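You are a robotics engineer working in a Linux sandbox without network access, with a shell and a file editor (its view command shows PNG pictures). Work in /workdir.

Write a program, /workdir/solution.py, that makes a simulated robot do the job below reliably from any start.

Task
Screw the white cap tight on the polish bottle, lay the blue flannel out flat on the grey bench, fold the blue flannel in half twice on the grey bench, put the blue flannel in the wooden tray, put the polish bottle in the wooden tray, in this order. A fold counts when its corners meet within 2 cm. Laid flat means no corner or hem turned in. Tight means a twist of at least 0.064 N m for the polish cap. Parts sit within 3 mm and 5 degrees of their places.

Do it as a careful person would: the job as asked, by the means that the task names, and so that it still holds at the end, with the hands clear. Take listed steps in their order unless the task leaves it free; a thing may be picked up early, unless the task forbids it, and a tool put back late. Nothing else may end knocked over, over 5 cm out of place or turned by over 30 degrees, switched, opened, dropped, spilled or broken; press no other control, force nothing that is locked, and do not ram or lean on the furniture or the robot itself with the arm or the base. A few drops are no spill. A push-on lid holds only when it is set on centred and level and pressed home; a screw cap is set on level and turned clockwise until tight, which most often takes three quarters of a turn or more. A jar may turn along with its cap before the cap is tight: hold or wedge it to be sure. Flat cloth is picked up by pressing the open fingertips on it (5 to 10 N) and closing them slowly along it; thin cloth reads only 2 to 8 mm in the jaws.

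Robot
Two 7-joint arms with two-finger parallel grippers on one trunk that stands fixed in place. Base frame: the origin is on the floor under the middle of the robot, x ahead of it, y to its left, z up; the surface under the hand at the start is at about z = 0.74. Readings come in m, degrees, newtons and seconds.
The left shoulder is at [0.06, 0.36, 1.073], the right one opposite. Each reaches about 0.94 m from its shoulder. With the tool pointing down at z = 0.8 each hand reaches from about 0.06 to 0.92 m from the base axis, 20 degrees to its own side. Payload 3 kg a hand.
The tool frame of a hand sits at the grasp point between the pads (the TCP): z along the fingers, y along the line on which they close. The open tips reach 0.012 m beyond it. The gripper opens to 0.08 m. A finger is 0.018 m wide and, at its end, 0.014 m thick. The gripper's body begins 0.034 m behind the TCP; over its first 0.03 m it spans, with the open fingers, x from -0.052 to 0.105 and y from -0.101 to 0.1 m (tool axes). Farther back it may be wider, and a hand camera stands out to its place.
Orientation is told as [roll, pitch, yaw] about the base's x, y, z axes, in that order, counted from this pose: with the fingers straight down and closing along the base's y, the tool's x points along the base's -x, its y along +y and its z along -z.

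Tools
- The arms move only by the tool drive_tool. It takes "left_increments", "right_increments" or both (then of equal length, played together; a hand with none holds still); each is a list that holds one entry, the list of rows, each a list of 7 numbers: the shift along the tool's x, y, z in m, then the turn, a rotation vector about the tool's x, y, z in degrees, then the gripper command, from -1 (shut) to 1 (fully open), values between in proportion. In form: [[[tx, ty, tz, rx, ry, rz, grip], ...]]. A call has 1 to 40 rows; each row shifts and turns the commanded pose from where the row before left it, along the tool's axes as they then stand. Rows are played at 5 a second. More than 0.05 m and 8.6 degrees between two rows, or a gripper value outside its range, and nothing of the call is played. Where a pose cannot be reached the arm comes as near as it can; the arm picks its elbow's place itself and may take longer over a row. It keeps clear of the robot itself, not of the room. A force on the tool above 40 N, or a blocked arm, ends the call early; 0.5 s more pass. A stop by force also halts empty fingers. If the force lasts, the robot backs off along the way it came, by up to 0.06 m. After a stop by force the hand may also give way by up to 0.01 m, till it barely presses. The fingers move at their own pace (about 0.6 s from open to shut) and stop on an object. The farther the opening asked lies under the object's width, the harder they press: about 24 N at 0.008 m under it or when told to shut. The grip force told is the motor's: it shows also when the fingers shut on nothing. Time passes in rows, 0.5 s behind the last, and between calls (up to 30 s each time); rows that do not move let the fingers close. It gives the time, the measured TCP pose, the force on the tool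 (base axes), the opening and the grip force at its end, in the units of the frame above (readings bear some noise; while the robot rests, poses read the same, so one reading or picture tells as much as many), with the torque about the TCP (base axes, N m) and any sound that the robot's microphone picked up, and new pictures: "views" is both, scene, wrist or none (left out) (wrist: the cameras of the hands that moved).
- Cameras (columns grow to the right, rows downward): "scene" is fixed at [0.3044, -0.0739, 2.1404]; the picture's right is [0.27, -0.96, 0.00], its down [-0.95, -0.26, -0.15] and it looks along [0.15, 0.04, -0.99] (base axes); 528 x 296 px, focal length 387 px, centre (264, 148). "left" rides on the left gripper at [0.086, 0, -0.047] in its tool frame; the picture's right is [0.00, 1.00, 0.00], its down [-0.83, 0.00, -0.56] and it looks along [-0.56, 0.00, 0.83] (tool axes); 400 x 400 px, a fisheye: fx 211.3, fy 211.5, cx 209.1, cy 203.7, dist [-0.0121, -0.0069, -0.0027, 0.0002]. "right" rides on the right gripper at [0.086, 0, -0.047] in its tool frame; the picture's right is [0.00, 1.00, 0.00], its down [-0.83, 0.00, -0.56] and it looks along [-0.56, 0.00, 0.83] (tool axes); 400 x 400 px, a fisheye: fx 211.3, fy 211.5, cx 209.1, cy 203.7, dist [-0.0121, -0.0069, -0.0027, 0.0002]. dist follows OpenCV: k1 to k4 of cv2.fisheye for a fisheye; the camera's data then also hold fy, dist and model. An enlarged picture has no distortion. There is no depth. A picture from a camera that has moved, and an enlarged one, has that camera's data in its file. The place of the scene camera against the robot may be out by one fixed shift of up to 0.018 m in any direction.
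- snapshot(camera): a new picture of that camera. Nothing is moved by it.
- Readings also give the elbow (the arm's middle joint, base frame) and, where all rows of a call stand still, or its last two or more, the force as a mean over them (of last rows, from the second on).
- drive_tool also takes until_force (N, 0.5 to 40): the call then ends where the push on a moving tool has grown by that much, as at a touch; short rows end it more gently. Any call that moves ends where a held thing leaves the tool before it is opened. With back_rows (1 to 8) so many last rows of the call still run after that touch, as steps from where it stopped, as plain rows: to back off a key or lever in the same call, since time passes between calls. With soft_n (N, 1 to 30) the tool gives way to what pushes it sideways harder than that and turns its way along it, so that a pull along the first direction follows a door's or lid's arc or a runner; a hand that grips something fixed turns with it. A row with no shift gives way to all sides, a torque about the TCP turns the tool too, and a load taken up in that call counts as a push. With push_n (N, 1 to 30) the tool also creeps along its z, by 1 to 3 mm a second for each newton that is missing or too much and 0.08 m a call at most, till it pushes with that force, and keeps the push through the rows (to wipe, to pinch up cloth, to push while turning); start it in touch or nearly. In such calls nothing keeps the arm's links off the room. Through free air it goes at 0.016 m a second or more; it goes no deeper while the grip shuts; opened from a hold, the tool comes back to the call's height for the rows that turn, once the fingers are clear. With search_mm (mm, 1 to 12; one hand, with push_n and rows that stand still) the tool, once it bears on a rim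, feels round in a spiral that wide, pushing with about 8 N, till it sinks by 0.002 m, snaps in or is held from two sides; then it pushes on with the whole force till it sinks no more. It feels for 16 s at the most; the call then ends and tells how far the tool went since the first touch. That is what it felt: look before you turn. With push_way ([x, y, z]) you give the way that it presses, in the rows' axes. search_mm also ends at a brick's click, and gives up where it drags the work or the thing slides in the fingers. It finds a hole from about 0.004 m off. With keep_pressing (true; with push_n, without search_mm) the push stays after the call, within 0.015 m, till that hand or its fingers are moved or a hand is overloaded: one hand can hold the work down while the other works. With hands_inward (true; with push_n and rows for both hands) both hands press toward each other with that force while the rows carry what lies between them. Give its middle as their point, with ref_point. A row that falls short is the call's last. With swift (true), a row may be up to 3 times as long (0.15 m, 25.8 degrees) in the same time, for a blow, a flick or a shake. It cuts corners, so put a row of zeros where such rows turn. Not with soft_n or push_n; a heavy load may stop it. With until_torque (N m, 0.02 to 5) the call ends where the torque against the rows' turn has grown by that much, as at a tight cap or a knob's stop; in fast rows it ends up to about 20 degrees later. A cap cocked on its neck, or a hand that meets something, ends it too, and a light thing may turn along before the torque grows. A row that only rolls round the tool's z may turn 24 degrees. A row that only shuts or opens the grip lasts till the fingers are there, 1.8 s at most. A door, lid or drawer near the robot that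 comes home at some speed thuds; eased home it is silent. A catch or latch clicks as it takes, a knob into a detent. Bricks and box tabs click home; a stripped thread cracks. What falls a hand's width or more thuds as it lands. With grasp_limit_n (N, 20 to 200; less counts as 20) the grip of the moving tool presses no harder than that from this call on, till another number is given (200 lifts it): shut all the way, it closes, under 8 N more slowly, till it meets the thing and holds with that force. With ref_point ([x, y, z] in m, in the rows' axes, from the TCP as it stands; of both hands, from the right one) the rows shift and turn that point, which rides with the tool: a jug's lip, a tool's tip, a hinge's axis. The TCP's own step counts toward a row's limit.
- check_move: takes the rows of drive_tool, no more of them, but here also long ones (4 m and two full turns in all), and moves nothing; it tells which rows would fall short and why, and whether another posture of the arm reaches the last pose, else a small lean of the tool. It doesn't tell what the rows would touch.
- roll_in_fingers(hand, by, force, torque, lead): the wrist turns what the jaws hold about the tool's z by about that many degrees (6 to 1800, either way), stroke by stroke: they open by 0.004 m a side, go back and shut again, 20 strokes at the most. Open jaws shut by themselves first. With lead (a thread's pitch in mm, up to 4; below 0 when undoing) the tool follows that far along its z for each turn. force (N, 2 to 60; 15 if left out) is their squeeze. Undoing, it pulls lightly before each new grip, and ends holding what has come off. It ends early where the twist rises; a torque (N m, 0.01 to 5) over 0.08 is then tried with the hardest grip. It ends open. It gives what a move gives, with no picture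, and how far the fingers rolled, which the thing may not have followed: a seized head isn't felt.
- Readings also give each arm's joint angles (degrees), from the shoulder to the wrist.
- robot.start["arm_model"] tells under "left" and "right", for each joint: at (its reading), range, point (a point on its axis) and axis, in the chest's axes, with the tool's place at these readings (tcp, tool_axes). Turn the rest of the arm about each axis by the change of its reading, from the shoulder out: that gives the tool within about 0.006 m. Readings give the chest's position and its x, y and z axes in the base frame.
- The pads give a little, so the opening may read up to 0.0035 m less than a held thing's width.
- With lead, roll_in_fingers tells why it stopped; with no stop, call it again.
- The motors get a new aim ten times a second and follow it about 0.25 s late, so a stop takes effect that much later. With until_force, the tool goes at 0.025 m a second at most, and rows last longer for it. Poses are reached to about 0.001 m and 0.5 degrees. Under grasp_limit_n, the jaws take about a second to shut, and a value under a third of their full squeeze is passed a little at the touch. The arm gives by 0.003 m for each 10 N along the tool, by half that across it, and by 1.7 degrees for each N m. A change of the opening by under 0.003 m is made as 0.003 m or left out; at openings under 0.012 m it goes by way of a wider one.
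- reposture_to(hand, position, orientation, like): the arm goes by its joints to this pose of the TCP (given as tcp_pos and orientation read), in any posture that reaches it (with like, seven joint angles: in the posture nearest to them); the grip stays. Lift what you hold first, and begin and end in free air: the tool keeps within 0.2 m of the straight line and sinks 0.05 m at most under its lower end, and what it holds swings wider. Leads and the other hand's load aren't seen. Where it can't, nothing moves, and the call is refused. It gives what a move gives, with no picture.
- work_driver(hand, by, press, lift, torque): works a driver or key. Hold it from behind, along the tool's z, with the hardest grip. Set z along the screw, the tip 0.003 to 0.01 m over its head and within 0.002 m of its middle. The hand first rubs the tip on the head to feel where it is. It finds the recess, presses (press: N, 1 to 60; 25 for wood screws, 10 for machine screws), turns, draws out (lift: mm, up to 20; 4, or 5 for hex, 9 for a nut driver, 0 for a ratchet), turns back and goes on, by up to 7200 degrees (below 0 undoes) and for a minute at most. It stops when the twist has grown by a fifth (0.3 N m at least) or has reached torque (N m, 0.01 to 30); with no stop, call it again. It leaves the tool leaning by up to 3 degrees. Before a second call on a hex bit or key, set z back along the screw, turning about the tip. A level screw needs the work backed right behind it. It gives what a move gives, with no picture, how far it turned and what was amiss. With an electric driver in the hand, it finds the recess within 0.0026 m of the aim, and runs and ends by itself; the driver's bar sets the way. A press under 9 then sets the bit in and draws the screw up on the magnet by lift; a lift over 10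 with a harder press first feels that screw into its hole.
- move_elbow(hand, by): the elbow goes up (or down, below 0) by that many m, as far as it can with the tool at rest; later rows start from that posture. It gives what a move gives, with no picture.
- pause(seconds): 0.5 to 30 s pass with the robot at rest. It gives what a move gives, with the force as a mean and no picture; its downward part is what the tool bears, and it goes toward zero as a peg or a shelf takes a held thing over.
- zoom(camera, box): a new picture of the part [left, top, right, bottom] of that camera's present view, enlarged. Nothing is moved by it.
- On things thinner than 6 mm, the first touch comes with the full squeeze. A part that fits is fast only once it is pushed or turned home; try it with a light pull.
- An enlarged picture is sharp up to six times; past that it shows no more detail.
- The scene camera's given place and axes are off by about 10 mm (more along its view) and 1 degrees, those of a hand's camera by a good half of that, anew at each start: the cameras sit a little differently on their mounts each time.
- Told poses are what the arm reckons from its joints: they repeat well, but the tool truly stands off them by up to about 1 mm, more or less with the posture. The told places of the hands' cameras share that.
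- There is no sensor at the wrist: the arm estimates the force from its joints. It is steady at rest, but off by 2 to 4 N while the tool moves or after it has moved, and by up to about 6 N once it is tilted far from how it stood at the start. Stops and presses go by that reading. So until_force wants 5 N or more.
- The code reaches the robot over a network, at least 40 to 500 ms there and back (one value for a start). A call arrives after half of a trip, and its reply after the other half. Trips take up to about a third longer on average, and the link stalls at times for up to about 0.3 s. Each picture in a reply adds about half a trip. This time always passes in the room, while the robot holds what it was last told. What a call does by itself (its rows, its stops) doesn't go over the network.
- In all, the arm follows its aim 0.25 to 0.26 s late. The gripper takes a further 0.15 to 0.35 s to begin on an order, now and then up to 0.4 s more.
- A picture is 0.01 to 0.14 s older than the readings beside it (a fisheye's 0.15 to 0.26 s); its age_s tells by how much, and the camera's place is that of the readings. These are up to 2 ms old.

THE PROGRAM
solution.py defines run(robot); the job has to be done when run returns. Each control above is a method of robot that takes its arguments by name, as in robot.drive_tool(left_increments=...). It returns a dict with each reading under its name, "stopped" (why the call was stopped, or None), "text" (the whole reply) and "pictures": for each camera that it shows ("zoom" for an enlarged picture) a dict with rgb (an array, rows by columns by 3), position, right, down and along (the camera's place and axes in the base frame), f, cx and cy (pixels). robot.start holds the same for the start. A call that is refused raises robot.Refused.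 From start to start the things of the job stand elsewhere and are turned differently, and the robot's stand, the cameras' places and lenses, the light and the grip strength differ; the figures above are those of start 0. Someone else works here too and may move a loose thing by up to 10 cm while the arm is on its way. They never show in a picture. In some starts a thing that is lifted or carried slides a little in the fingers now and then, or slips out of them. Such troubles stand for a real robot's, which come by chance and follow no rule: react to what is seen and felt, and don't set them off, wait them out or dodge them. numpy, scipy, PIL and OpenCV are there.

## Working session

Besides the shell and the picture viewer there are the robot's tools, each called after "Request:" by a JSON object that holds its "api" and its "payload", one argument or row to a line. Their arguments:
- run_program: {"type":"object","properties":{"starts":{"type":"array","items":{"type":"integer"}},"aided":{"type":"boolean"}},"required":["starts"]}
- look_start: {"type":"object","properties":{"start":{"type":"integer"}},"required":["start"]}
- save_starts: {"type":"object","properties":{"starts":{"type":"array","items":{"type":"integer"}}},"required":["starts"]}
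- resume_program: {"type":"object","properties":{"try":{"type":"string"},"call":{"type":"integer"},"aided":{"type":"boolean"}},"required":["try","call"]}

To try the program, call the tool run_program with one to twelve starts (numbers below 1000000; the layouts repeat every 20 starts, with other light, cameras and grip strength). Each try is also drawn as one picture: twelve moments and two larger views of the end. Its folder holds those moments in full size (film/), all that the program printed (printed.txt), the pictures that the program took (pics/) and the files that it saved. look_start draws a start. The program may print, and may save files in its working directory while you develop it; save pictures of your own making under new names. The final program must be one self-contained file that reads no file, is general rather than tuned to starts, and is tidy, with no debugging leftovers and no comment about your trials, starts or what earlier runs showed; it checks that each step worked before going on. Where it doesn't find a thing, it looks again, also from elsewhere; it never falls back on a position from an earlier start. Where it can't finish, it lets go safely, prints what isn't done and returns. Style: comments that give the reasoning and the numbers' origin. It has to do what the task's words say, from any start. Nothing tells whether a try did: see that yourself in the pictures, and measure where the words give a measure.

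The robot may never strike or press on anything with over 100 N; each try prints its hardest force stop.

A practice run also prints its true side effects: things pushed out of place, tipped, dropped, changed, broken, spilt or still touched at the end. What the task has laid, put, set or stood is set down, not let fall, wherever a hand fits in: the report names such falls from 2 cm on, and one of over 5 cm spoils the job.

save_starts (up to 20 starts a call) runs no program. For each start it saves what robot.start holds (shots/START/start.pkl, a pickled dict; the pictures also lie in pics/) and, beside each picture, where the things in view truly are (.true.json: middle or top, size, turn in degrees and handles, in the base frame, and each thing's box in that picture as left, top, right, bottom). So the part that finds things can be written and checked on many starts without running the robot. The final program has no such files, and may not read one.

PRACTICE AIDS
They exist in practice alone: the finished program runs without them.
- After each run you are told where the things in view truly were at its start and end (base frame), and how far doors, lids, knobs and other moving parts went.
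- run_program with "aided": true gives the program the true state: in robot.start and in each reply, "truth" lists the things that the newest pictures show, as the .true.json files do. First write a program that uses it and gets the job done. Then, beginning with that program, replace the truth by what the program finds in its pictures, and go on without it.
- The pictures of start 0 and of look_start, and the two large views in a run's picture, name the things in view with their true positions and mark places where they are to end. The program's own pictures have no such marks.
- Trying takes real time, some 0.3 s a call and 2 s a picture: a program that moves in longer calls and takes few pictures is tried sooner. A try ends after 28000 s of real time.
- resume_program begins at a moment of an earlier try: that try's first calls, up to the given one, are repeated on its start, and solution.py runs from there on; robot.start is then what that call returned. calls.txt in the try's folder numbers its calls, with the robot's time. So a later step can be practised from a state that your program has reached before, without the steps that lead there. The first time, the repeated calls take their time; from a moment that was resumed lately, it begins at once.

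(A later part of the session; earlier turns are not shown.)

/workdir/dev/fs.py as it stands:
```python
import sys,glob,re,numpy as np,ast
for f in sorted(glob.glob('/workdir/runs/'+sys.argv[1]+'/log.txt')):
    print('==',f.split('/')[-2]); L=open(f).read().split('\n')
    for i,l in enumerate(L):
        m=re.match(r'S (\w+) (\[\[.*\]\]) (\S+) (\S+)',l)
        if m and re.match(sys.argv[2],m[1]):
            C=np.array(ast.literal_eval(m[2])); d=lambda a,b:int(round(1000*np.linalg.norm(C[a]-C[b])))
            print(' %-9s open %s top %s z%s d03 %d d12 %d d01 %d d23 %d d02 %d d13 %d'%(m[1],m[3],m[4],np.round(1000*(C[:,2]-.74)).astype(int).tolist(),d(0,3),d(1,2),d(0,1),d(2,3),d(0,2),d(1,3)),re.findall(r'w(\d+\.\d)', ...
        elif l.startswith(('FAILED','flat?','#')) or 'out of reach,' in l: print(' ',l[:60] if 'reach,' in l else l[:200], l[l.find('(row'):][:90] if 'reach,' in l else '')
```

Request:
{"api": "run_program", "payload": {
  "starts": [14,34,54,74,94,114,134,154,174,194,214,234],
  "aided": true
}}

```text
start 14: the program ran to its end; ended at 144 s after 55 calls; force stops 0; side effects: care flannel is still touched; picture: runs/026_start14/film.png
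truly, at the start (base frame, m): polish bottle middle [0.339, -0.012, 0.792], turned -171.0 degrees; polish cap middle [0.35, 0.172, 0.748], turned 135.0 degrees; blue flannel middle [0.538, -0.293, 0.763], its own corners [[0.432, -0.298, 0.742], [0.521, -0.297, 0.741], [0.703, -0.276, 0.741], [0.468, -0.177, 0.741]], 30% lying open; grey bench top [0.695, 0.168, 0.74], turned -90.0 degrees; care tray top [0.559, 0.051, 0.745], turned -82.0 degrees; wooden tray middle [0.559, 0.051, 0.752], turned -82.0 degrees; black power plug middle [0.463, 0.238, 0.745], turned -170.0 degrees; white power plug middle [0.413, 0.231, 0.745], turned -168.0 degrees; orange patch plug middle [0.363, 0.272, 0.746], turned -160.0 degrees; white power lead middle [0.413, 0.34, 0.742]; black power lead middle [0.463, 0.39, 0.742]; orange patch lead middle [0.363, 0.375, 0.743]; blue patch plug middle [0.313, 0.355, 0.746], turned -162.0 degrees
truly, at the end (base frame, m): polish bottle middle [0.339, -0.012, 0.792], turned -171.0 degrees; polish cap middle [0.35, 0.172, 0.748], turned 135.0 degrees; blue flannel middle [0.547, -0.227, 0.746], its own corners [[0.4, -0.319, 0.741], [0.655, -0.345, 0.741], [0.676, -0.333, 0.741], [0.407, -0.303, 0.741]], 47% lying open; grey bench top [0.695, 0.168, 0.74], turned -90.0 degrees; care tray top [0.559, 0.052, 0.745], turned -83.0 degrees; wooden tray middle [0.559, 0.052, 0.752], turned -83.0 degrees; white power plug middle [0.413, 0.231, 0.745], turned -168.0 degrees; tailpiece middle [0.625, -0.715, 0.747], turned -94.0 degrees; pickup ring middle [0.745, -0.698, 0.744], turned -87.0 degrees

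start 34: the program ran to its end; ended at 136 s after 56 calls; force stops 0; side effects: none; picture: runs/026_start34/film.png
truly, at the start (base frame, m): polish bottle middle [0.339, -0.012, 0.792], turned -171.0 degrees; polish cap middle [0.35, 0.171, 0.748], turned 135.0 degrees; blue flannel middle [0.538, -0.293, 0.763], its own corners [[0.432, -0.298, 0.742], [0.521, -0.297, 0.741], [0.703, -0.276, 0.741], [0.468, -0.177, 0.741]], 30% lying open; grey bench top [0.695, 0.168, 0.74], turned -90.0 degrees; care tray top [0.559, 0.051, 0.745], turned -82.0 degrees; wooden tray middle [0.559, 0.051, 0.752], turned -82.0 degrees; black power plug middle [0.463, 0.238, 0.745], turned -170.0 degrees; white power plug middle [0.413, 0.231, 0.745], turned -168.0 degrees; black power lead middle [0.463, 0.39, 0.742]; white power lead middle [0.413, 0.34, 0.742]; wiring chart middle [0.834, 0.535, 0.948], turned -90.0 degrees; orange patch plug middle [0.363, 0.272, 0.746], turned -160.0 degrees; pedalboard middle [0.606, 0.535, 0.78], turned -90.0 degrees; orange patch lead middle [0.363, 0.375, 0.743]; white power plug middle [0.413, 0.449, 0.745], turned -167.0 degrees
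truly, at the end (base frame, m): polish bottle middle [0.339, -0.012, 0.792], turned -171.0 degrees; polish cap middle [0.35, 0.171, 0.748], turned 135.0 degrees; blue flannel middle [0.446, -0.253, 0.746], its own corners [[0.293, -0.108, 0.741], [0.277, -0.419, 0.741], [0.495, -0.288, 0.754], [0.627, -0.175, 0.746]], 65% lying open; grey bench top [0.695, 0.168, 0.74], turned -90.0 degrees; care tray top [0.559, 0.051, 0.745], turned -82.0 degrees; orange patch plug middle [0.363, 0.272, 0.746], turned -160.0 degrees; white power lead middle [0.413, 0.34, 0.742]; orange patch lead middle [0.363, 0.375, 0.743]; black power lead middle [0.463, 0.39, 0.742]; black power plug middle [0.463, 0.238, 0.745], turned -170.0 degrees; wooden tray middle [0.559, 0.051, 0.752], turned -82.0 degrees; pedalboard middle [0.606, 0.535, 0.78], turned -90.0 degrees; black power lead middle [0.413, 0.68, 0.742]

start 54: the program ran to its end; ended at 232 s after 80 calls; force stops 0; side effects: none; picture: runs/026_start54/film.png
truly, at the start (base frame, m): polish bottle middle [0.339, -0.012, 0.792], turned -171.0 degrees; polish cap middle [0.35, 0.172, 0.748], turned 135.0 degrees; blue flannel middle [0.538, -0.293, 0.763], its own corners [[0.432, -0.298, 0.742], [0.521, -0.297, 0.741], [0.703, -0.276, 0.741], [0.468, -0.177, 0.741]], 30% lying open; grey bench top [0.695, 0.168, 0.74], turned -90.0 degrees; care tray top [0.559, 0.051, 0.745], turned -82.0 degrees; wooden tray middle [0.559, 0.051, 0.752], turned -82.0 degrees; black power plug middle [0.463, 0.238, 0.745], turned -170.0 degrees; white power plug middle [0.413, 0.231, 0.745], turned -168.0 degrees; white power lead middle [0.413, 0.34, 0.742]; black power lead middle [0.463, 0.39, 0.742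]; orange patch plug middle [0.363, 0.272, 0.746], turned -160.0 degrees
truly, at the end (base frame, m): polish bottle middle [0.339, -0.012, 0.792], turned -171.0 degrees; polish cap middle [0.35, 0.172, 0.748], turned 135.0 degrees; blue flannel middle [0.54, -0.228, 0.747], its own corners [[0.464, -0.33, 0.741], [0.467, -0.312, 0.741], [0.448, -0.306, 0.744], [0.465, -0.312, 0.743]], 27% lying open; grey bench top [0.695, 0.168, 0.74], turned -90.0 degrees; care tray top [0.559, 0.051, 0.745], turned -82.0 degrees; orange patch plug middle [0.363, 0.272, 0.746], turned -160.0 degrees; white power lead middle [0.413, 0.34, 0.742]; blue patch plug middle [0.313, 0.355, 0.746], turned -162.0 degrees; black power lead middle [0.463, 0.39, 0.742]; pedalboard middle [0.606, 0.535, 0.78], turned -90.0 degrees; wooden tray middle [0.559, 0.051, 0.752], turned -82.0 degrees; black power lead middle [0.413, 0.68, 0.742]; orange patch lead middle [0.363, 0.695, 0.743]

start 74: the program ran to its end; ended at 199 s after 65 calls; force stops 0; side effects: none; picture: runs/026_start74/film.png
truly, at the start (base frame, m): polish bottle middle [0.339, -0.012, 0.792], turned -171.0 degrees; polish cap middle [0.35, 0.172, 0.748], turned 135.0 degrees; blue flannel middle [0.538, -0.293, 0.763], its own corners [[0.432, -0.298, 0.742], [0.521, -0.297, 0.741], [0.703, -0.276, 0.741], [0.468, -0.177, 0.741]], 30% lying open; grey bench top [0.695, 0.168, 0.74], turned -90.0 degrees; care tray top [0.559, 0.051, 0.745], turned -82.0 degrees; black power plug middle [0.463, 0.238, 0.745], turned -170.0 degrees; white power plug middle [0.413, 0.231, 0.745], turned -168.0 degrees; white power lead middle [0.413, 0.34, 0.742]; orange patch plug middle [0.363, 0.272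, 0.746], turned -160.0 degrees; black power lead middle [0.463, 0.39, 0.742]; wooden tray middle [0.559, 0.051, 0.752], turned -82.0 degrees; orange patch lead middle [0.363, 0.375, 0.743]; blue patch plug middle [0.313, 0.355, 0.746], turned -162.0 degrees; white power plug middle [0.413, 0.449, 0.745], turned -167.0 degrees; orange patch plug middle [0.363, 0.478, 0.746], turned -160.0 degrees; pedalboard middle [0.606, 0.535, 0.78], turned -90.0 degrees
truly, at the end (base frame, m): polish bottle middle [0.339, -0.012, 0.792], turned -171.0 degrees; polish cap middle [0.35, 0.172, 0.748], turned 135.0 degrees; blue flannel middle [0.532, -0.203, 0.749], its own corners [[0.443, -0.297, 0.741], [0.476, -0.312, 0.741], [0.429, -0.225, 0.754], [0.431, -0.209, 0.749]], 27% lying open; grey bench top [0.695, 0.168, 0.74], turned -90.0 degrees; care tray top [0.559, 0.051, 0.745], turned -82.0 degrees; orange patch plug middle [0.363, 0.272, 0.746], turned -160.0 degrees; white power lead middle [0.413, 0.34, 0.742]; orange patch lead middle [0.363, 0.375, 0.743]; blue patch plug middle [0.313, 0.355, 0.746], turned -162.0 degrees; black power lead middle [0.463, 0.39, 0.742]; pedalboard middle [0.606, 0.535, 0.78], turned -90.0 degrees; wooden tray middle [0.559, 0.051, 0.752], turned -82.0 degrees

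start 94: the program ran to its end; ended at 143 s after 55 calls; force stops 0; side effects: care flannel is still touched; picture: runs/026_start94/film.png
truly, at the start (base frame, m): polish bottle middle [0.339, -0.012, 0.792], turned -171.0 degrees; polish cap middle [0.35, 0.172, 0.748], turned 135.0 degrees; blue flannel middle [0.538, -0.293, 0.763], its own corners [[0.432, -0.298, 0.742], [0.521, -0.297, 0.741], [0.703, -0.276, 0.741], [0.468, -0.177, 0.741]], 30% lying open; grey bench top [0.695, 0.168, 0.74], turned -90.0 degrees; care tray top [0.559, 0.051, 0.745], turned -82.0 degrees; wooden tray middle [0.559, 0.051, 0.752], turned -82.0 degrees; black power plug middle [0.463, 0.238, 0.745], turned -170.0 degrees; white power plug middle [0.413, 0.231, 0.745], turned -168.0 degrees; orange patch plug middle [0.363, 0.272, 0.746], turned -160.0 degrees; white power lead middle [0.413, 0.34, 0.742]; black power lead middle [0.463, 0.39, 0.742]; orange patch lead middle [0.363, 0.375, 0.743]; blue patch plug middle [0.313, 0.355, 0.746], turned -162.0 degrees
truly, at the end (base frame, m): polish bottle middle [0.339, -0.012, 0.792], turned -171.0 degrees; blue flannel middle [0.55, -0.229, 0.748], its own corners [[0.419, -0.327, 0.742], [0.652, -0.348, 0.741], [0.669, -0.338, 0.741], [0.423, -0.313, 0.741]], 45% lying open; care tray top [0.559, 0.051, 0.745], turned -82.0 degrees; wooden tray middle [0.559, 0.051, 0.752], turned -82.0 degrees; tailpiece middle [0.625, -0.715, 0.747], turned -94.0 degrees

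start 114: the program ran to its end; ended at 225 s after 80 calls; force stops 0; side effects: none; picture: runs/026_start114/film.png
truly, at the start (base frame, m): polish bottle middle [0.339, -0.012, 0.792], turned -171.0 degrees; polish cap middle [0.35, 0.172, 0.748], turned 135.0 degrees; blue flannel middle [0.538, -0.293, 0.763], its own corners [[0.432, -0.298, 0.742], [0.521, -0.297, 0.741], [0.703, -0.276, 0.741], [0.468, -0.177, 0.741]], 30% lying open; grey bench top [0.695, 0.168, 0.74], turned -90.0 degrees; care tray top [0.559, 0.051, 0.745], turned -82.0 degrees; wooden tray middle [0.559, 0.051, 0.752], turned -82.0 degrees; black power plug middle [0.463, 0.238, 0.745], turned -170.0 degrees; white power plug middle [0.413, 0.231, 0.745], turned -168.0 degrees; white power lead middle [0.413, 0.34, 0.742]; orange patch plug middle [0.363, 0.272, 0.746], turned -160.0 degrees; black power lead middle [0.463, 0.39, 0.742]; orange patch lead middle [0.363, 0.375, 0.743]
truly, at the end (base frame, m): polish bottle middle [0.339, -0.012, 0.792], turned -171.0 degrees; polish cap middle [0.35, 0.172, 0.748], turned 135.0 degrees; blue flannel middle [0.529, -0.204, 0.75], its own corners [[0.441, -0.292, 0.741], [0.479, -0.313, 0.741], [0.437, -0.187, 0.741], [0.489, -0.224, 0.745]], 28% lying open; grey bench top [0.695, 0.168, 0.74], turned -90.0 degrees; care tray top [0.559, 0.051, 0.745], turned -82.0 degrees; orange patch plug middle [0.363, 0.272, 0.746], turned -160.0 degrees; white power plug middle [0.413, 0.231, 0.745], turned -168.0 degrees; black power plug middle [0.463, 0.238, 0.745], turned -170.0 degrees; blue patch lead middle [0.313, 0.535, 0.743]; orange patch plug middle [0.363, 0.592, 0.746], turned -160.0 degrees; pedalboard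 middle [0.606, 0.535, 0.78], turned -90.0 degrees; wooden tray middle [0.559, 0.051, 0.752], turned -82.0 degrees; black power lead middle [0.413, 0.68, 0.742]; orange patch lead middle [0.363, 0.695, 0.743]

start 134: the program ran to its end; ended at 237 s after 80 calls; force stops 0; side effects: none; picture: runs/026_start134/film.png
truly, at the start (base frame, m): polish bottle middle [0.339, -0.012, 0.792], turned -171.0 degrees; polish cap middle [0.35, 0.171, 0.748], turned 135.0 degrees; blue flannel middle [0.538, -0.293, 0.763], its own corners [[0.432, -0.298, 0.742], [0.521, -0.297, 0.741], [0.703, -0.276, 0.741], [0.468, -0.177, 0.741]], 30% lying open; grey bench top [0.695, 0.168, 0.74], turned -90.0 degrees; care tray top [0.559, 0.051, 0.745], turned -82.0 degrees; black power plug middle [0.463, 0.238, 0.745], turned -170.0 degrees; wiring chart middle [0.834, 0.535, 0.948], turned -90.0 degrees; wooden tray middle [0.559, 0.051, 0.752], turned -82.0 degrees; white power plug middle [0.413, 0.231, 0.745], turned -168.0 degrees; black power lead middle [0.463, 0.39, 0.742]; white power lead middle [0.413, 0.34, 0.742]; pedalboard middle [0.606, 0.535, 0.78], turned -90.0 degrees; orange patch plug middle [0.363, 0.272, 0.746], turned -160.0 degrees
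truly, at the end (base frame, m): polish bottle middle [0.339, -0.012, 0.792], turned -171.0 degrees; polish cap middle [0.35, 0.171, 0.748], turned 135.0 degrees; blue flannel middle [0.551, -0.229, 0.747], its own corners [[0.493, -0.336, 0.741], [0.481, -0.315, 0.741], [0.462, -0.301, 0.744], [0.483, -0.313, 0.743]], 25% lying open; grey bench top [0.695, 0.168, 0.74], turned -90.0 degrees; care tray top [0.559, 0.051, 0.745], turned -83.0 degrees; orange patch plug middle [0.363, 0.272, 0.746], turned -160.0 degrees; black power lead middle [0.463, 0.39, 0.742]; pedalboard middle [0.606, 0.535, 0.78], turned -90.0 degrees; wooden tray middle [0.559, 0.051, 0.752], turned -83.0 degrees

start 154: the program ran to its end; ended at 125 s after 56 calls; force stops 0; side effects: none; picture: runs/026_start154/film.png
truly, at the start (base frame, m): polish bottle middle [0.339, -0.012, 0.792], turned -171.0 degrees; polish cap middle [0.35, 0.172, 0.748], turned 135.0 degrees; blue flannel middle [0.538, -0.293, 0.763], its own corners [[0.432, -0.298, 0.742], [0.521, -0.297, 0.741], [0.703, -0.276, 0.741], [0.468, -0.177, 0.741]], 30% lying open; grey bench top [0.695, 0.168, 0.74], turned -90.0 degrees; care tray top [0.559, 0.051, 0.745], turned -82.0 degrees; wooden tray middle [0.559, 0.051, 0.752], turned -82.0 degrees; black power plug middle [0.463, 0.238, 0.745], turned -170.0 degrees; white power plug middle [0.413, 0.231, 0.745], turned -168.0 degrees; orange patch plug middle [0.363, 0.272, 0.746], turned -160.0 degrees; white power lead middle [0.413, 0.34, 0.742]; black power lead middle [0.463, 0.39, 0.742]; orange patch lead middle [0.363, 0.375, 0.743]
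truly, at the end (base frame, m): polish bottle middle [0.339, -0.012, 0.792], turned -171.0 degrees; polish cap middle [0.35, 0.172, 0.748], turned 135.0 degrees; blue flannel middle [0.421, -0.236, 0.749], its own corners [[0.253, -0.098, 0.741], [0.293, -0.413, 0.741], [0.511, -0.292, 0.742], [0.591, -0.165, 0.741]], 63% lying open; grey bench top [0.695, 0.168, 0.74], turned -90.0 degrees; care tray top [0.559, 0.051, 0.745], turned -82.0 degrees; wooden tray middle [0.559, 0.051, 0.752], turned -82.0 degrees; blue patch lead middle [0.313, 0.535, 0.743]; orange patch plug middle [0.363, 0.592, 0.746], turned -160.0 degrees; pedalboard middle [0.606, 0.535, 0.78], turned -90.0 degrees; black power lead middle [0.413, 0.68, 0.742]; orange patch lead middle [0.363, 0.695, 0.743]

start 174: the program ran to its end; ended at 166 s after 66 calls; force stops 0; side effects: none; picture: runs/026_start174/film.png
truly, at the start (base frame, m): polish bottle middle [0.339, -0.012, 0.792], turned -171.0 degrees; polish cap middle [0.35, 0.172, 0.748], turned 135.0 degrees; blue flannel middle [0.538, -0.293, 0.763], its own corners [[0.432, -0.298, 0.742], [0.521, -0.297, 0.741], [0.703, -0.276, 0.741], [0.468, -0.177, 0.741]], 30% lying open; grey bench top [0.695, 0.168, 0.74], turned -90.0 degrees; care tray top [0.559, 0.051, 0.745], turned -82.0 degrees; black power plug middle [0.463, 0.238, 0.745], turned -170.0 degrees; wooden tray middle [0.559, 0.051, 0.752], turned -82.0 degrees; white power plug middle [0.413, 0.231, 0.745], turned -168.0 degrees; orange patch plug middle [0.363, 0.272, 0.746], turned -160.0 degrees; white power lead middle [0.413, 0.34, 0.742]; black power lead middle [0.463, 0.39, 0.742]; orange patch lead middle [0.363, 0.375,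 0.743]; blue patch plug middle [0.313, 0.355, 0.746], turned -162.0 degrees; white power plug middle [0.413, 0.449, 0.745], turned -167.0 degrees
truly, at the end (base frame, m): polish bottle middle [0.339, -0.012, 0.792], turned -171.0 degrees; polish cap middle [0.35, 0.172, 0.748], turned 135.0 degrees; blue flannel middle [0.516, -0.201, 0.753], its own corners [[0.431, -0.301, 0.741], [0.48, -0.302, 0.741], [0.467, -0.252, 0.741], [0.413, -0.183, 0.752]], 27% lying open; grey bench top [0.695, 0.168, 0.74], turned -90.0 degrees; care tray top [0.559, 0.051, 0.745], turned -82.0 degrees; orange patch plug middle [0.363, 0.272, 0.746], turned -160.0 degrees; white power lead middle [0.413, 0.34, 0.742]; orange patch lead middle [0.363, 0.375, 0.743]; blue patch plug middle [0.313, 0.355, 0.746], turned -162.0 degrees; white power plug middle [0.413, 0.231, 0.745], turned -168.0 degrees; black power lead middle [0.463, 0.39, 0.742]; black power plug middle [0.463, 0.238, 0.745], turned -170.0 degrees; white power plug middle [0.413, 0.449, 0.745], turned -167.0 degrees; blue patch lead middle [0.313, 0.535, 0.743]; pedalboard middle [0.606, 0.535, 0.78], turned -90.0 degrees; wooden tray middle [0.559, 0.051, 0.752], turned -82.0 degrees

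start 194: the program ran to its end; ended at 173 s after 66 calls; force stops 0; side effects: none; picture: runs/026_start194/film.png
truly, at the start (base frame, m): polish bottle middle [0.339, -0.012, 0.792], turned -171.0 degrees; polish cap middle [0.35, 0.172, 0.748], turned 135.0 degrees; blue flannel middle [0.538, -0.293, 0.763], its own corners [[0.432, -0.298, 0.742], [0.521, -0.297, 0.741], [0.703, -0.276, 0.741], [0.468, -0.177, 0.741]], 30% lying open; grey bench top [0.695, 0.168, 0.74], turned -90.0 degrees; care tray top [0.559, 0.051, 0.745], turned -82.0 degrees; black power plug middle [0.463, 0.238, 0.745], turned -170.0 degrees; wooden tray middle [0.559, 0.051, 0.752], turned -82.0 degrees; white power plug middle [0.413, 0.231, 0.745], turned -168.0 degrees; orange patch plug middle [0.363, 0.272, 0.746], turned -160.0 degrees; white power lead middle [0.413, 0.34, 0.742]; black power lead middle [0.463, 0.39, 0.742]; orange patch lead middle [0.363, 0.375, 0.743]; blue patch plug middle [0.313, 0.355, 0.746], turned -162.0 degrees; white power plug middle [0.413, 0.449, 0.745], turned -167.0 degrees
truly, at the end (base frame, m): polish bottle middle [0.339, -0.012, 0.792], turned -171.0 degrees; polish cap middle [0.35, 0.172, 0.748], turned 135.0 degrees; blue flannel middle [0.512, -0.203, 0.751], its own corners [[0.429, -0.301, 0.741], [0.474, -0.312, 0.741], [0.484, -0.237, 0.741], [0.407, -0.196, 0.741]], 28% lying open; grey bench top [0.695, 0.168, 0.74], turned -90.0 degrees; care tray top [0.559, 0.051, 0.745], turned -82.0 degrees; orange patch plug middle [0.363, 0.272, 0.746], turned -160.0 degrees; white power lead middle [0.413, 0.34, 0.742]; orange patch lead middle [0.363, 0.375, 0.743]; blue patch plug middle [0.313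, 0.355, 0.746], turned -162.0 degrees; white power plug middle [0.413, 0.231, 0.745], turned -168.0 degrees; black power lead middle [0.463, 0.39, 0.742]; black power plug middle [0.463, 0.238, 0.745], turned -170.0 degrees; white power plug middle [0.413, 0.449, 0.745], turned -167.0 degrees; pedalboard middle [0.606, 0.535, 0.78], turned -90.0 degrees; wooden tray middle [0.559, 0.051, 0.752], turned -82.0 degrees

start 214: the program ran to its end; ended at 172 s after 66 calls; force stops 0; side effects: none; picture: runs/026_start214/film.png
truly, at the start (base frame, m): polish bottle middle [0.339, -0.012, 0.792], turned -171.0 degrees; polish cap middle [0.35, 0.171, 0.748], turned 135.0 degrees; blue flannel middle [0.538, -0.293, 0.763], its own corners [[0.432, -0.298, 0.742], [0.521, -0.297, 0.741], [0.703, -0.276, 0.741], [0.468, -0.177, 0.741]], 30% lying open; grey bench top [0.695, 0.168, 0.74], turned -90.0 degrees; care tray top [0.559, 0.051, 0.745], turned -82.0 degrees; black power plug middle [0.463, 0.238, 0.745], turned -170.0 degrees; white power plug middle [0.413, 0.231, 0.745], turned -168.0 degrees; white power lead middle [0.413, 0.34, 0.742]; orange patch plug middle [0.363, 0.272, 0.746], turned -160.0 degrees; wooden tray middle [0.559, 0.051, 0.752], turned -82.0 degrees; black power lead middle [0.463, 0.39, 0.742]; orange patch lead middle [0.363, 0.375, 0.743]; white power plug middle [0.413, 0.449, 0.745], turned -167.0 degrees; blue patch plug middle [0.313, 0.355, 0.746], turned -162.0 degrees; pedalboard middle [0.606, 0.535, 0.78], turned -90.0 degrees; orange patch plug middle [0.363, 0.478, 0.746], turned -160.0 degrees
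truly, at the end (base frame, m): polish bottle middle [0.339, -0.012, 0.792], turned -171.0 degrees; polish cap middle [0.35, 0.171, 0.748], turned 135.0 degrees; blue flannel middle [0.501, -0.175, 0.759], its own corners [[0.429, -0.156, 0.743], [0.499, -0.222, 0.742], [0.505, -0.213, 0.741], [0.434, -0.159, 0.741]], 17% lying open; grey bench top [0.695, 0.168, 0.74], turned -90.0 degrees; care tray top [0.559, 0.051, 0.745], turned -83.0 degrees; orange patch plug middle [0.363, 0.272, 0.746], turned -160.0 degrees; white power lead middle [0.413, 0.34, 0.742]; orange patch lead middle [0.363, 0.375, 0.743]; blue patch plug middle [0.313, 0.355, 0.746], turned -162.0 degrees; white power plug middle [0.413, 0.231, 0.745], turned -168.0 degrees; black power lead middle [0.463, 0.39, 0.742]; white power plug middle [0.413, 0.449, 0.745], turned -167.0 degrees; black power plug middle [0.463, 0.238, 0.745], turned -170.0 degrees; blue patch lead middle [0.313, 0.535, 0.743]; black power plug middle [0.463, 0.542, 0.745], turned -170.0 degrees; orange patch plug middle [0.363, 0.592, 0.746], turned -160.0 degrees

start 234: the program ran to its end; ended at 119 s after 57 calls; force stops 0; side effects: none; picture: runs/026_start234/film.png
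truly, at the start (base frame, m): polish bottle middle [0.339, -0.012, 0.792], turned -171.0 degrees; polish cap middle [0.35, 0.171, 0.748], turned 135.0 degrees; blue flannel middle [0.538, -0.293, 0.763], its own corners [[0.432, -0.298, 0.742], [0.521, -0.297, 0.741], [0.703, -0.276, 0.741], [0.468, -0.177, 0.741]], 30% lying open; grey bench top [0.695, 0.168, 0.74], turned -90.0 degrees; care tray top [0.559, 0.051, 0.745], turned -82.0 degrees; wooden tray middle [0.559, 0.051, 0.752], turned -82.0 degrees; black power plug middle [0.463, 0.238, 0.745], turned -170.0 degrees; white power plug middle [0.413, 0.231, 0.745], turned -168.0 degrees; white power lead middle [0.413, 0.34, 0.742]; black power lead middle [0.463, 0.39, 0.742]; orange patch plug middle [0.363, 0.272, 0.746], turned -160.0 degrees
truly, at the end (base frame, m): polish bottle middle [0.339, -0.012, 0.792], turned -171.0 degrees; polish cap middle [0.35, 0.171, 0.748], turned 135.0 degrees; blue flannel middle [0.445, -0.25, 0.746], its own corners [[0.289, -0.11, 0.741], [0.28, -0.418, 0.741], [0.484, -0.295, 0.764], [0.656, -0.158, 0.754]], 63% lying open; grey bench top [0.695, 0.168, 0.74], turned -90.0 degrees; care tray top [0.559, 0.051, 0.745], turned -82.0 degrees; wooden tray middle [0.559, 0.051, 0.752], turned -82.0 degrees; blue patch lead middle [0.313, 0.535, 0.743]; orange patch plug middle [0.363, 0.592, 0.746], turned -160.0 degrees; pedalboard middle [0.606, 0.535, 0.78], turned -90.0 degrees; white power plug middle [0.463, 0.621, 0.745], turned -168.0 degrees; black power lead middle [0.413, 0.68, 0.742]; orange patch lead middle [0.363, 0.695, 0.743]
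```

```bash
cd /workdir; for s in 14 34 54 74 94 114 134 154 174 194 214 234; do python3 dev/fs.py "026_start$s" 'hang$|fold|along|scoop|pushed' | grep -v "flat?" | sed 's/ top [0-9.]*//; s/open //'; done; python3 dev/keeps.py 6 260 look '026*@3:'
```

```text
== 026_start14
 hang      0.06 z[23, 28, 26, 26] d03 10 d12 14 d01 306 d23 306 d02 314 d13 298 ['2.7', '2.7']
 fold1     0.51 z[1, 1, 1, 1] d03 15 d12 13 d01 315 d23 314 d02 324 d13 305 ['29.5']
  # box [0.201, 0.325] 
 along     0.47 z[1, 1, 1, 1] d03 17 d12 24 d01 256 d23 271 d02 276 d13 252 ['7.0']
  55 along:696 t144+3.6(19) l[0.556, -0.132, 0.841][0, 0, -97] (row 13: the arm would meet the other arm; short by 0.004 m and 1.0 degrees)
  FAILED a pose was out of reach 
== 026_start34
  FAILED the flannel is not laid flat 
== 026_start54
 hang      0.07 z[24, 27, 25, 28] d03 15 d12 14 d01 307 d23 305 d02 316 d13 298 ['2.7', '2.7']
 fold1     0.51 z[3, 2, 1, 1] d03 13 d12 11 d01 315 d23 313 d02 322 d13 306 ['29.8']
  # box [0.201, 0.323] 
 along     0.45 z[2, 1, 1, 1] d03 14 d12 17 d01 238 d23 250 d02 254 d13 235 ['4.0']
 along     0.41 z[2, 3, 1, 1] d03 13 d12 18 d01 249 d23 259 d02 264 d13 244 ['4.8']
 hang      0.08 z[45, 47, 30, 48] d03 20 d12 24 d01 35 d23 26 d02 26 d13 35 ['4.8', '4.0']
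 fold2     0.26 z[2, 1, 3, 4] d03 24 d12 35 d01 26 d23 13 d02 16 d13 32 ['29.8']
  # box [0.17, 0.203] 
 scoop     0.25 z[1, 1, 2, 4] d03 24 d12 34 d01 17 d23 16 d02 26 d13 23 ['4.6']
 scoop     0.23 z[1, 1, 3, 4] d03 22 d12 33 d01 17 d23 16 d02 24 d13 22 ['4.2']
 hang      0.07 z[40, 33, 17, 40] d03 22 d12 20 d01 16 d23 23 d02 29 d13 15 ['4.2', '4.6']
 fold3     0.27 z[1, 1, 4, 3] d03 18 d12 20 d01 18 d23 18 d02 29 d13 3 ['29.6']
== 026_start74
 hang      0.07 z[25, 28, 24, 30] d03 15 d12 17 d01 307 d23 303 d02 315 d13 296 ['3.0', '2.8']
 fold1     0.51 z[1, 4, 2, 1] d03 12 d12 10 d01 315 d23 315 d02 322 d13 308 ['29.8']
  # box [0.201, 0.323] 
 along     0.47 z[2, 3, 1, 1] d03 11 d12 18 d01 262 d23 272 d02 277 d13 257 ['12.2']
 along     0.41 z[2, 2, 1, 1] d03 11 d12 16 d01 268 d23 273 d02 280 d13 262 ['4.0']
 hang      0.09 z[20, 42, 1, 4] d03 74 d12 75 d01 32 d23 29 d02 49 d13 99 ['4.0', '12.2']
 fold2     0.27 z[1, 1, 14, 9] d03 89 d12 100 d01 36 d23 17 d02 74 d13 113 ['30.4']
== 026_start94
 hang      0.07 z[24, 26, 25, 26] d03 10 d12 14 d01 298 d23 294 d02 303 d13 289 ['2.7', '2.7']
 fold1     0.51 z[2, 2, 1, 1] d03 16 d12 14 d01 315 d23 311 d02 324 d13 302 ['29.7']
  # box [0.2, 0.325] 
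 along     0.45 z[2, 1, 1, 1] d03 15 d12 21 d01 233 d23 247 d02 250 d13 231 ['3.8']
  55 along:696 t143+3.8(21) l[0.549, -0.125, 0.848][0, 0, -92] (row 13: the arm would meet the other arm; short by 0.029 m and 5.0 degrees)
  FAILED a pose was out of reach 
== 026_start114
 hang      0.07 z[24, 28, 27, 29] d03 16 d12 9 d01 307 d23 301 d02 314 d13 293 ['2.6', '2.6']
 fold1     0.52 z[2, 4, 3, 1] d03 9 d12 12 d01 314 d23 315 d02 323 d13 306 ['30.4']
  # box [0.202, 0.324] 
 along     0.47 z[2, 2, 2, 1] d03 9 d12 18 d01 260 d23 272 d02 276 d13 256 ['3.8']
 along     0.42 z[2, 3, 3, 1] d03 8 d12 19 d01 264 d23 273 d02 278 d13 259 ['3.5']
 hang      0.07 z[30, 53, 30, 30] d03 9 d12 31 d01 49 d23 22 d02 23 d13 49 ['3.5', '3.8']
 fold2     0.27 z[5, 1, 3, 3] d03 8 d12 39 d01 47 d23 9 d02 9 d13 47 ['29.4']
  # box [0.216, 0.175] 
 scoop     0.26 z[6, 1, 3, 3] d03 9 d12 38 d01 44 d23 10 d02 9 d13 48 ['10.9']
 scoop     0.24 z[10, 1, 3, 4] d03 9 d12 38 d01 43 d23 10 d02 9 d13 48 ['4.5']
 hang      0.09 z[24, 46, 1, 1] d03 42 d12 85 d01 44 d23 15 d02 47 d13 84 ['4.5', '10.9']
 fold3     0.28 z[1, 1, 1, 5] d03 83 d12 133 d01 43 d23 64 d02 105 d13 90 ['29.8']
== 026_start134
 hang      0.06 z[24, 27, 27, 28] d03 11 d12 10 d01 307 d23 305 d02 315 d13 297 ['2.8', '2.8']
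 fold1     0.51 z[2, 2, 1, 1] d03 13 d12 13 d01 314 d23 315 d02 324 d13 305 ['29.7']
  # box [0.201, 0.325] 
 along     0.45 z[1, 2, 1, 1] d03 14 d12 16 d01 237 d23 247 d02 252 d13 233 ['4.8']
 along     0.41 z[1, 3, 1, 1] d03 13 d12 17 d01 248 d23 255 d02 262 d13 241 ['5.0']
 hang      0.08 z[44, 48, 28, 51] d03 10 d12 22 d01 32 d23 32 d02 30 d13 31 ['5.0', '4.8']
 fold2     0.26 z[4, 1, 5, 6] d03 19 d12 28 d01 22 d23 9 d02 15 d13 23 ['29.7']
  # box [0.163, 0.204] 
 scoop     0.24 z[1, 1, 5, 4] d03 28 d12 27 d01 23 d23 22 d02 47 d13 6 ['4.2']
 scoop     0.22 z[3, 1, 6, 4] d03 19 d12 28 d01 13 d23 22 d02 39 d13 7 ['6.4']
 hang      0.08 z[75, 42, 31, 60] d03 30 d12 21 d01 42 d23 32 d02 57 d13 27 ['6.2', '4.2']
 fold3     0.25 z[1, 1, 4, 3] d03 25 d12 24 d01 24 d23 24 d02 47 d13 3 ['30.2']
== 026_start154
  FAILED the flannel is not laid flat 
== 026_start174
 hang      0.07 z[24, 28, 27, 29] d03 10 d12 19 d01 310 d23 304 d02 313 d13 301 ['2.7', '2.7']
 fold1     0.51 z[2, 2, 1, 1] d03 13 d12 12 d01 314 d23 313 d02 322 d13 306 ['29.7']
  # box [0.201, 0.324] 
 scoop     0.5 z[2, 4, 1, 1] d03 11 d12 12 d01 312 d23 313 d02 321 d13 306 ['1.9']
 along     0.47 z[3, 3, 1, 1] d03 8 d12 12 d01 310 d23 312 d02 318 d13 304 ['3.7']
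 hang      0.12 z[34, 29, 1, 1] d03 124 d12 55 d01 59 d23 72 d02 99 d13 110 ['3.7', '1.9']
 fold2     0.27 z[1, 1, 1, 12] d03 120 d12 52 d01 49 d23 88 d02 61 d13 137 ['30.0']
== 026_start194
 hang      0.06 z[25, 27, 26, 29] d03 8 d12 15 d01 307 d23 308 d02 315 d13 300 ['2.8', '2.4']
 fold1     0.51 z[2, 2, 1, 1] d03 10 d12 12 d01 315 d23 315 d02 324 d13 306 ['29.6']
  # box [0.202, 0.325] 
 scoop     0.5 z[3, 2, 1, 1] d03 10 d12 12 d01 312 d23 313 d02 321 d13 304 ['1.6']
 along     0.48 z[4, 3, 1, 1] d03 8 d12 12 d01 310 d23 312 d02 319 d13 303 ['3.2']
 hang      0.14 z[32, 30, 1, 1] d03 76 d12 66 d01 65 d23 91 d02 116 d13 90 ['3.2', '1.6']
 fold2     0.28 z[1, 1, 1, 1] d03 107 d12 76 d01 46 d23 87 d02 84 d13 134 ['29.6']
== 026_start214
 hang      0.07 z[25, 27, 26, 28] d03 10 d12 9 d01 306 d23 304 d02 312 d13 297 ['2.3', '2.6']
 fold1     0.51 z[2, 3, 2, 1] d03 9 d12 12 d01 314 d23 317 d02 323 d13 308 ['29.7']
  # box [0.201, 0.323] 
 scoop     0.51 z[2, 3, 1, 1] d03 9 d12 12 d01 311 d23 315 d02 320 d13 306 ['0.0']
 along     0.48 z[2, 5, 3, 1] d03 6 d12 12 d01 311 d23 316 d02 320 d13 307 ['3.3']
 hang      0.14 z[3, 4, 1, 1] d03 7 d12 14 d01 131 d23 131 d02 137 d13 125 ['3.3', '0.0']
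 fold2     0.17 z[3, 2, 1, 1] d03 6 d12 11 d01 96 d23 89 d02 95 d13 91 ['30.0']
== 026_start234
  FAILED the flannel is not laid flat 
```

```bash
cd /workdir; ls; ls src dev; ls tries 2>/dev/null | tail -30; wc -l src/* dev/*.py
```

```text
dev
pics
runs
shots
solution.py
src
start0
dev:
ba.py
cal.py
cor.py
exp.py
exp_fold_conv.py
exp_mid1.py
flat9.py
fs.py
hook.py
keeps.py
lib0.py
lib1.py
lib2.py
looks.py
m.png
m2.png
mk.sh
mont.py
ov.py
ov0.png
ov1.png
site0.py
t1.py
t2.py
t3.py
t4.py
t5.py
t6.py
var.py
vis.py

src:
a_motion.py
b_vision.py
c_cloth.py
  164 src/a_motion.py
  165 src/b_vision.py
  291 src/c_cloth.py
   43 dev/ba.py
   38 dev/cal.py
   58 dev/cor.py
   81 dev/exp.py
   29 dev/exp_fold_conv.py
   43 dev/exp_mid1.py
   24 dev/flat9.py
    9 dev/fs.py
   30 dev/hook.py
   17 dev/keeps.py
   59 dev/lib0.py
   62 dev/lib1.py
   94 dev/lib2.py
   11 dev/looks.py
   14 dev/mont.py
   16 dev/ov.py
    9 dev/site0.py
    9 dev/t1.py
   11 dev/t2.py
    9 dev/t3.py
   10 dev/t4.py
   14 dev/t5.py
   29 dev/t6.py
    2 dev/var.py
   19 dev/vis.py
 1360 total
```

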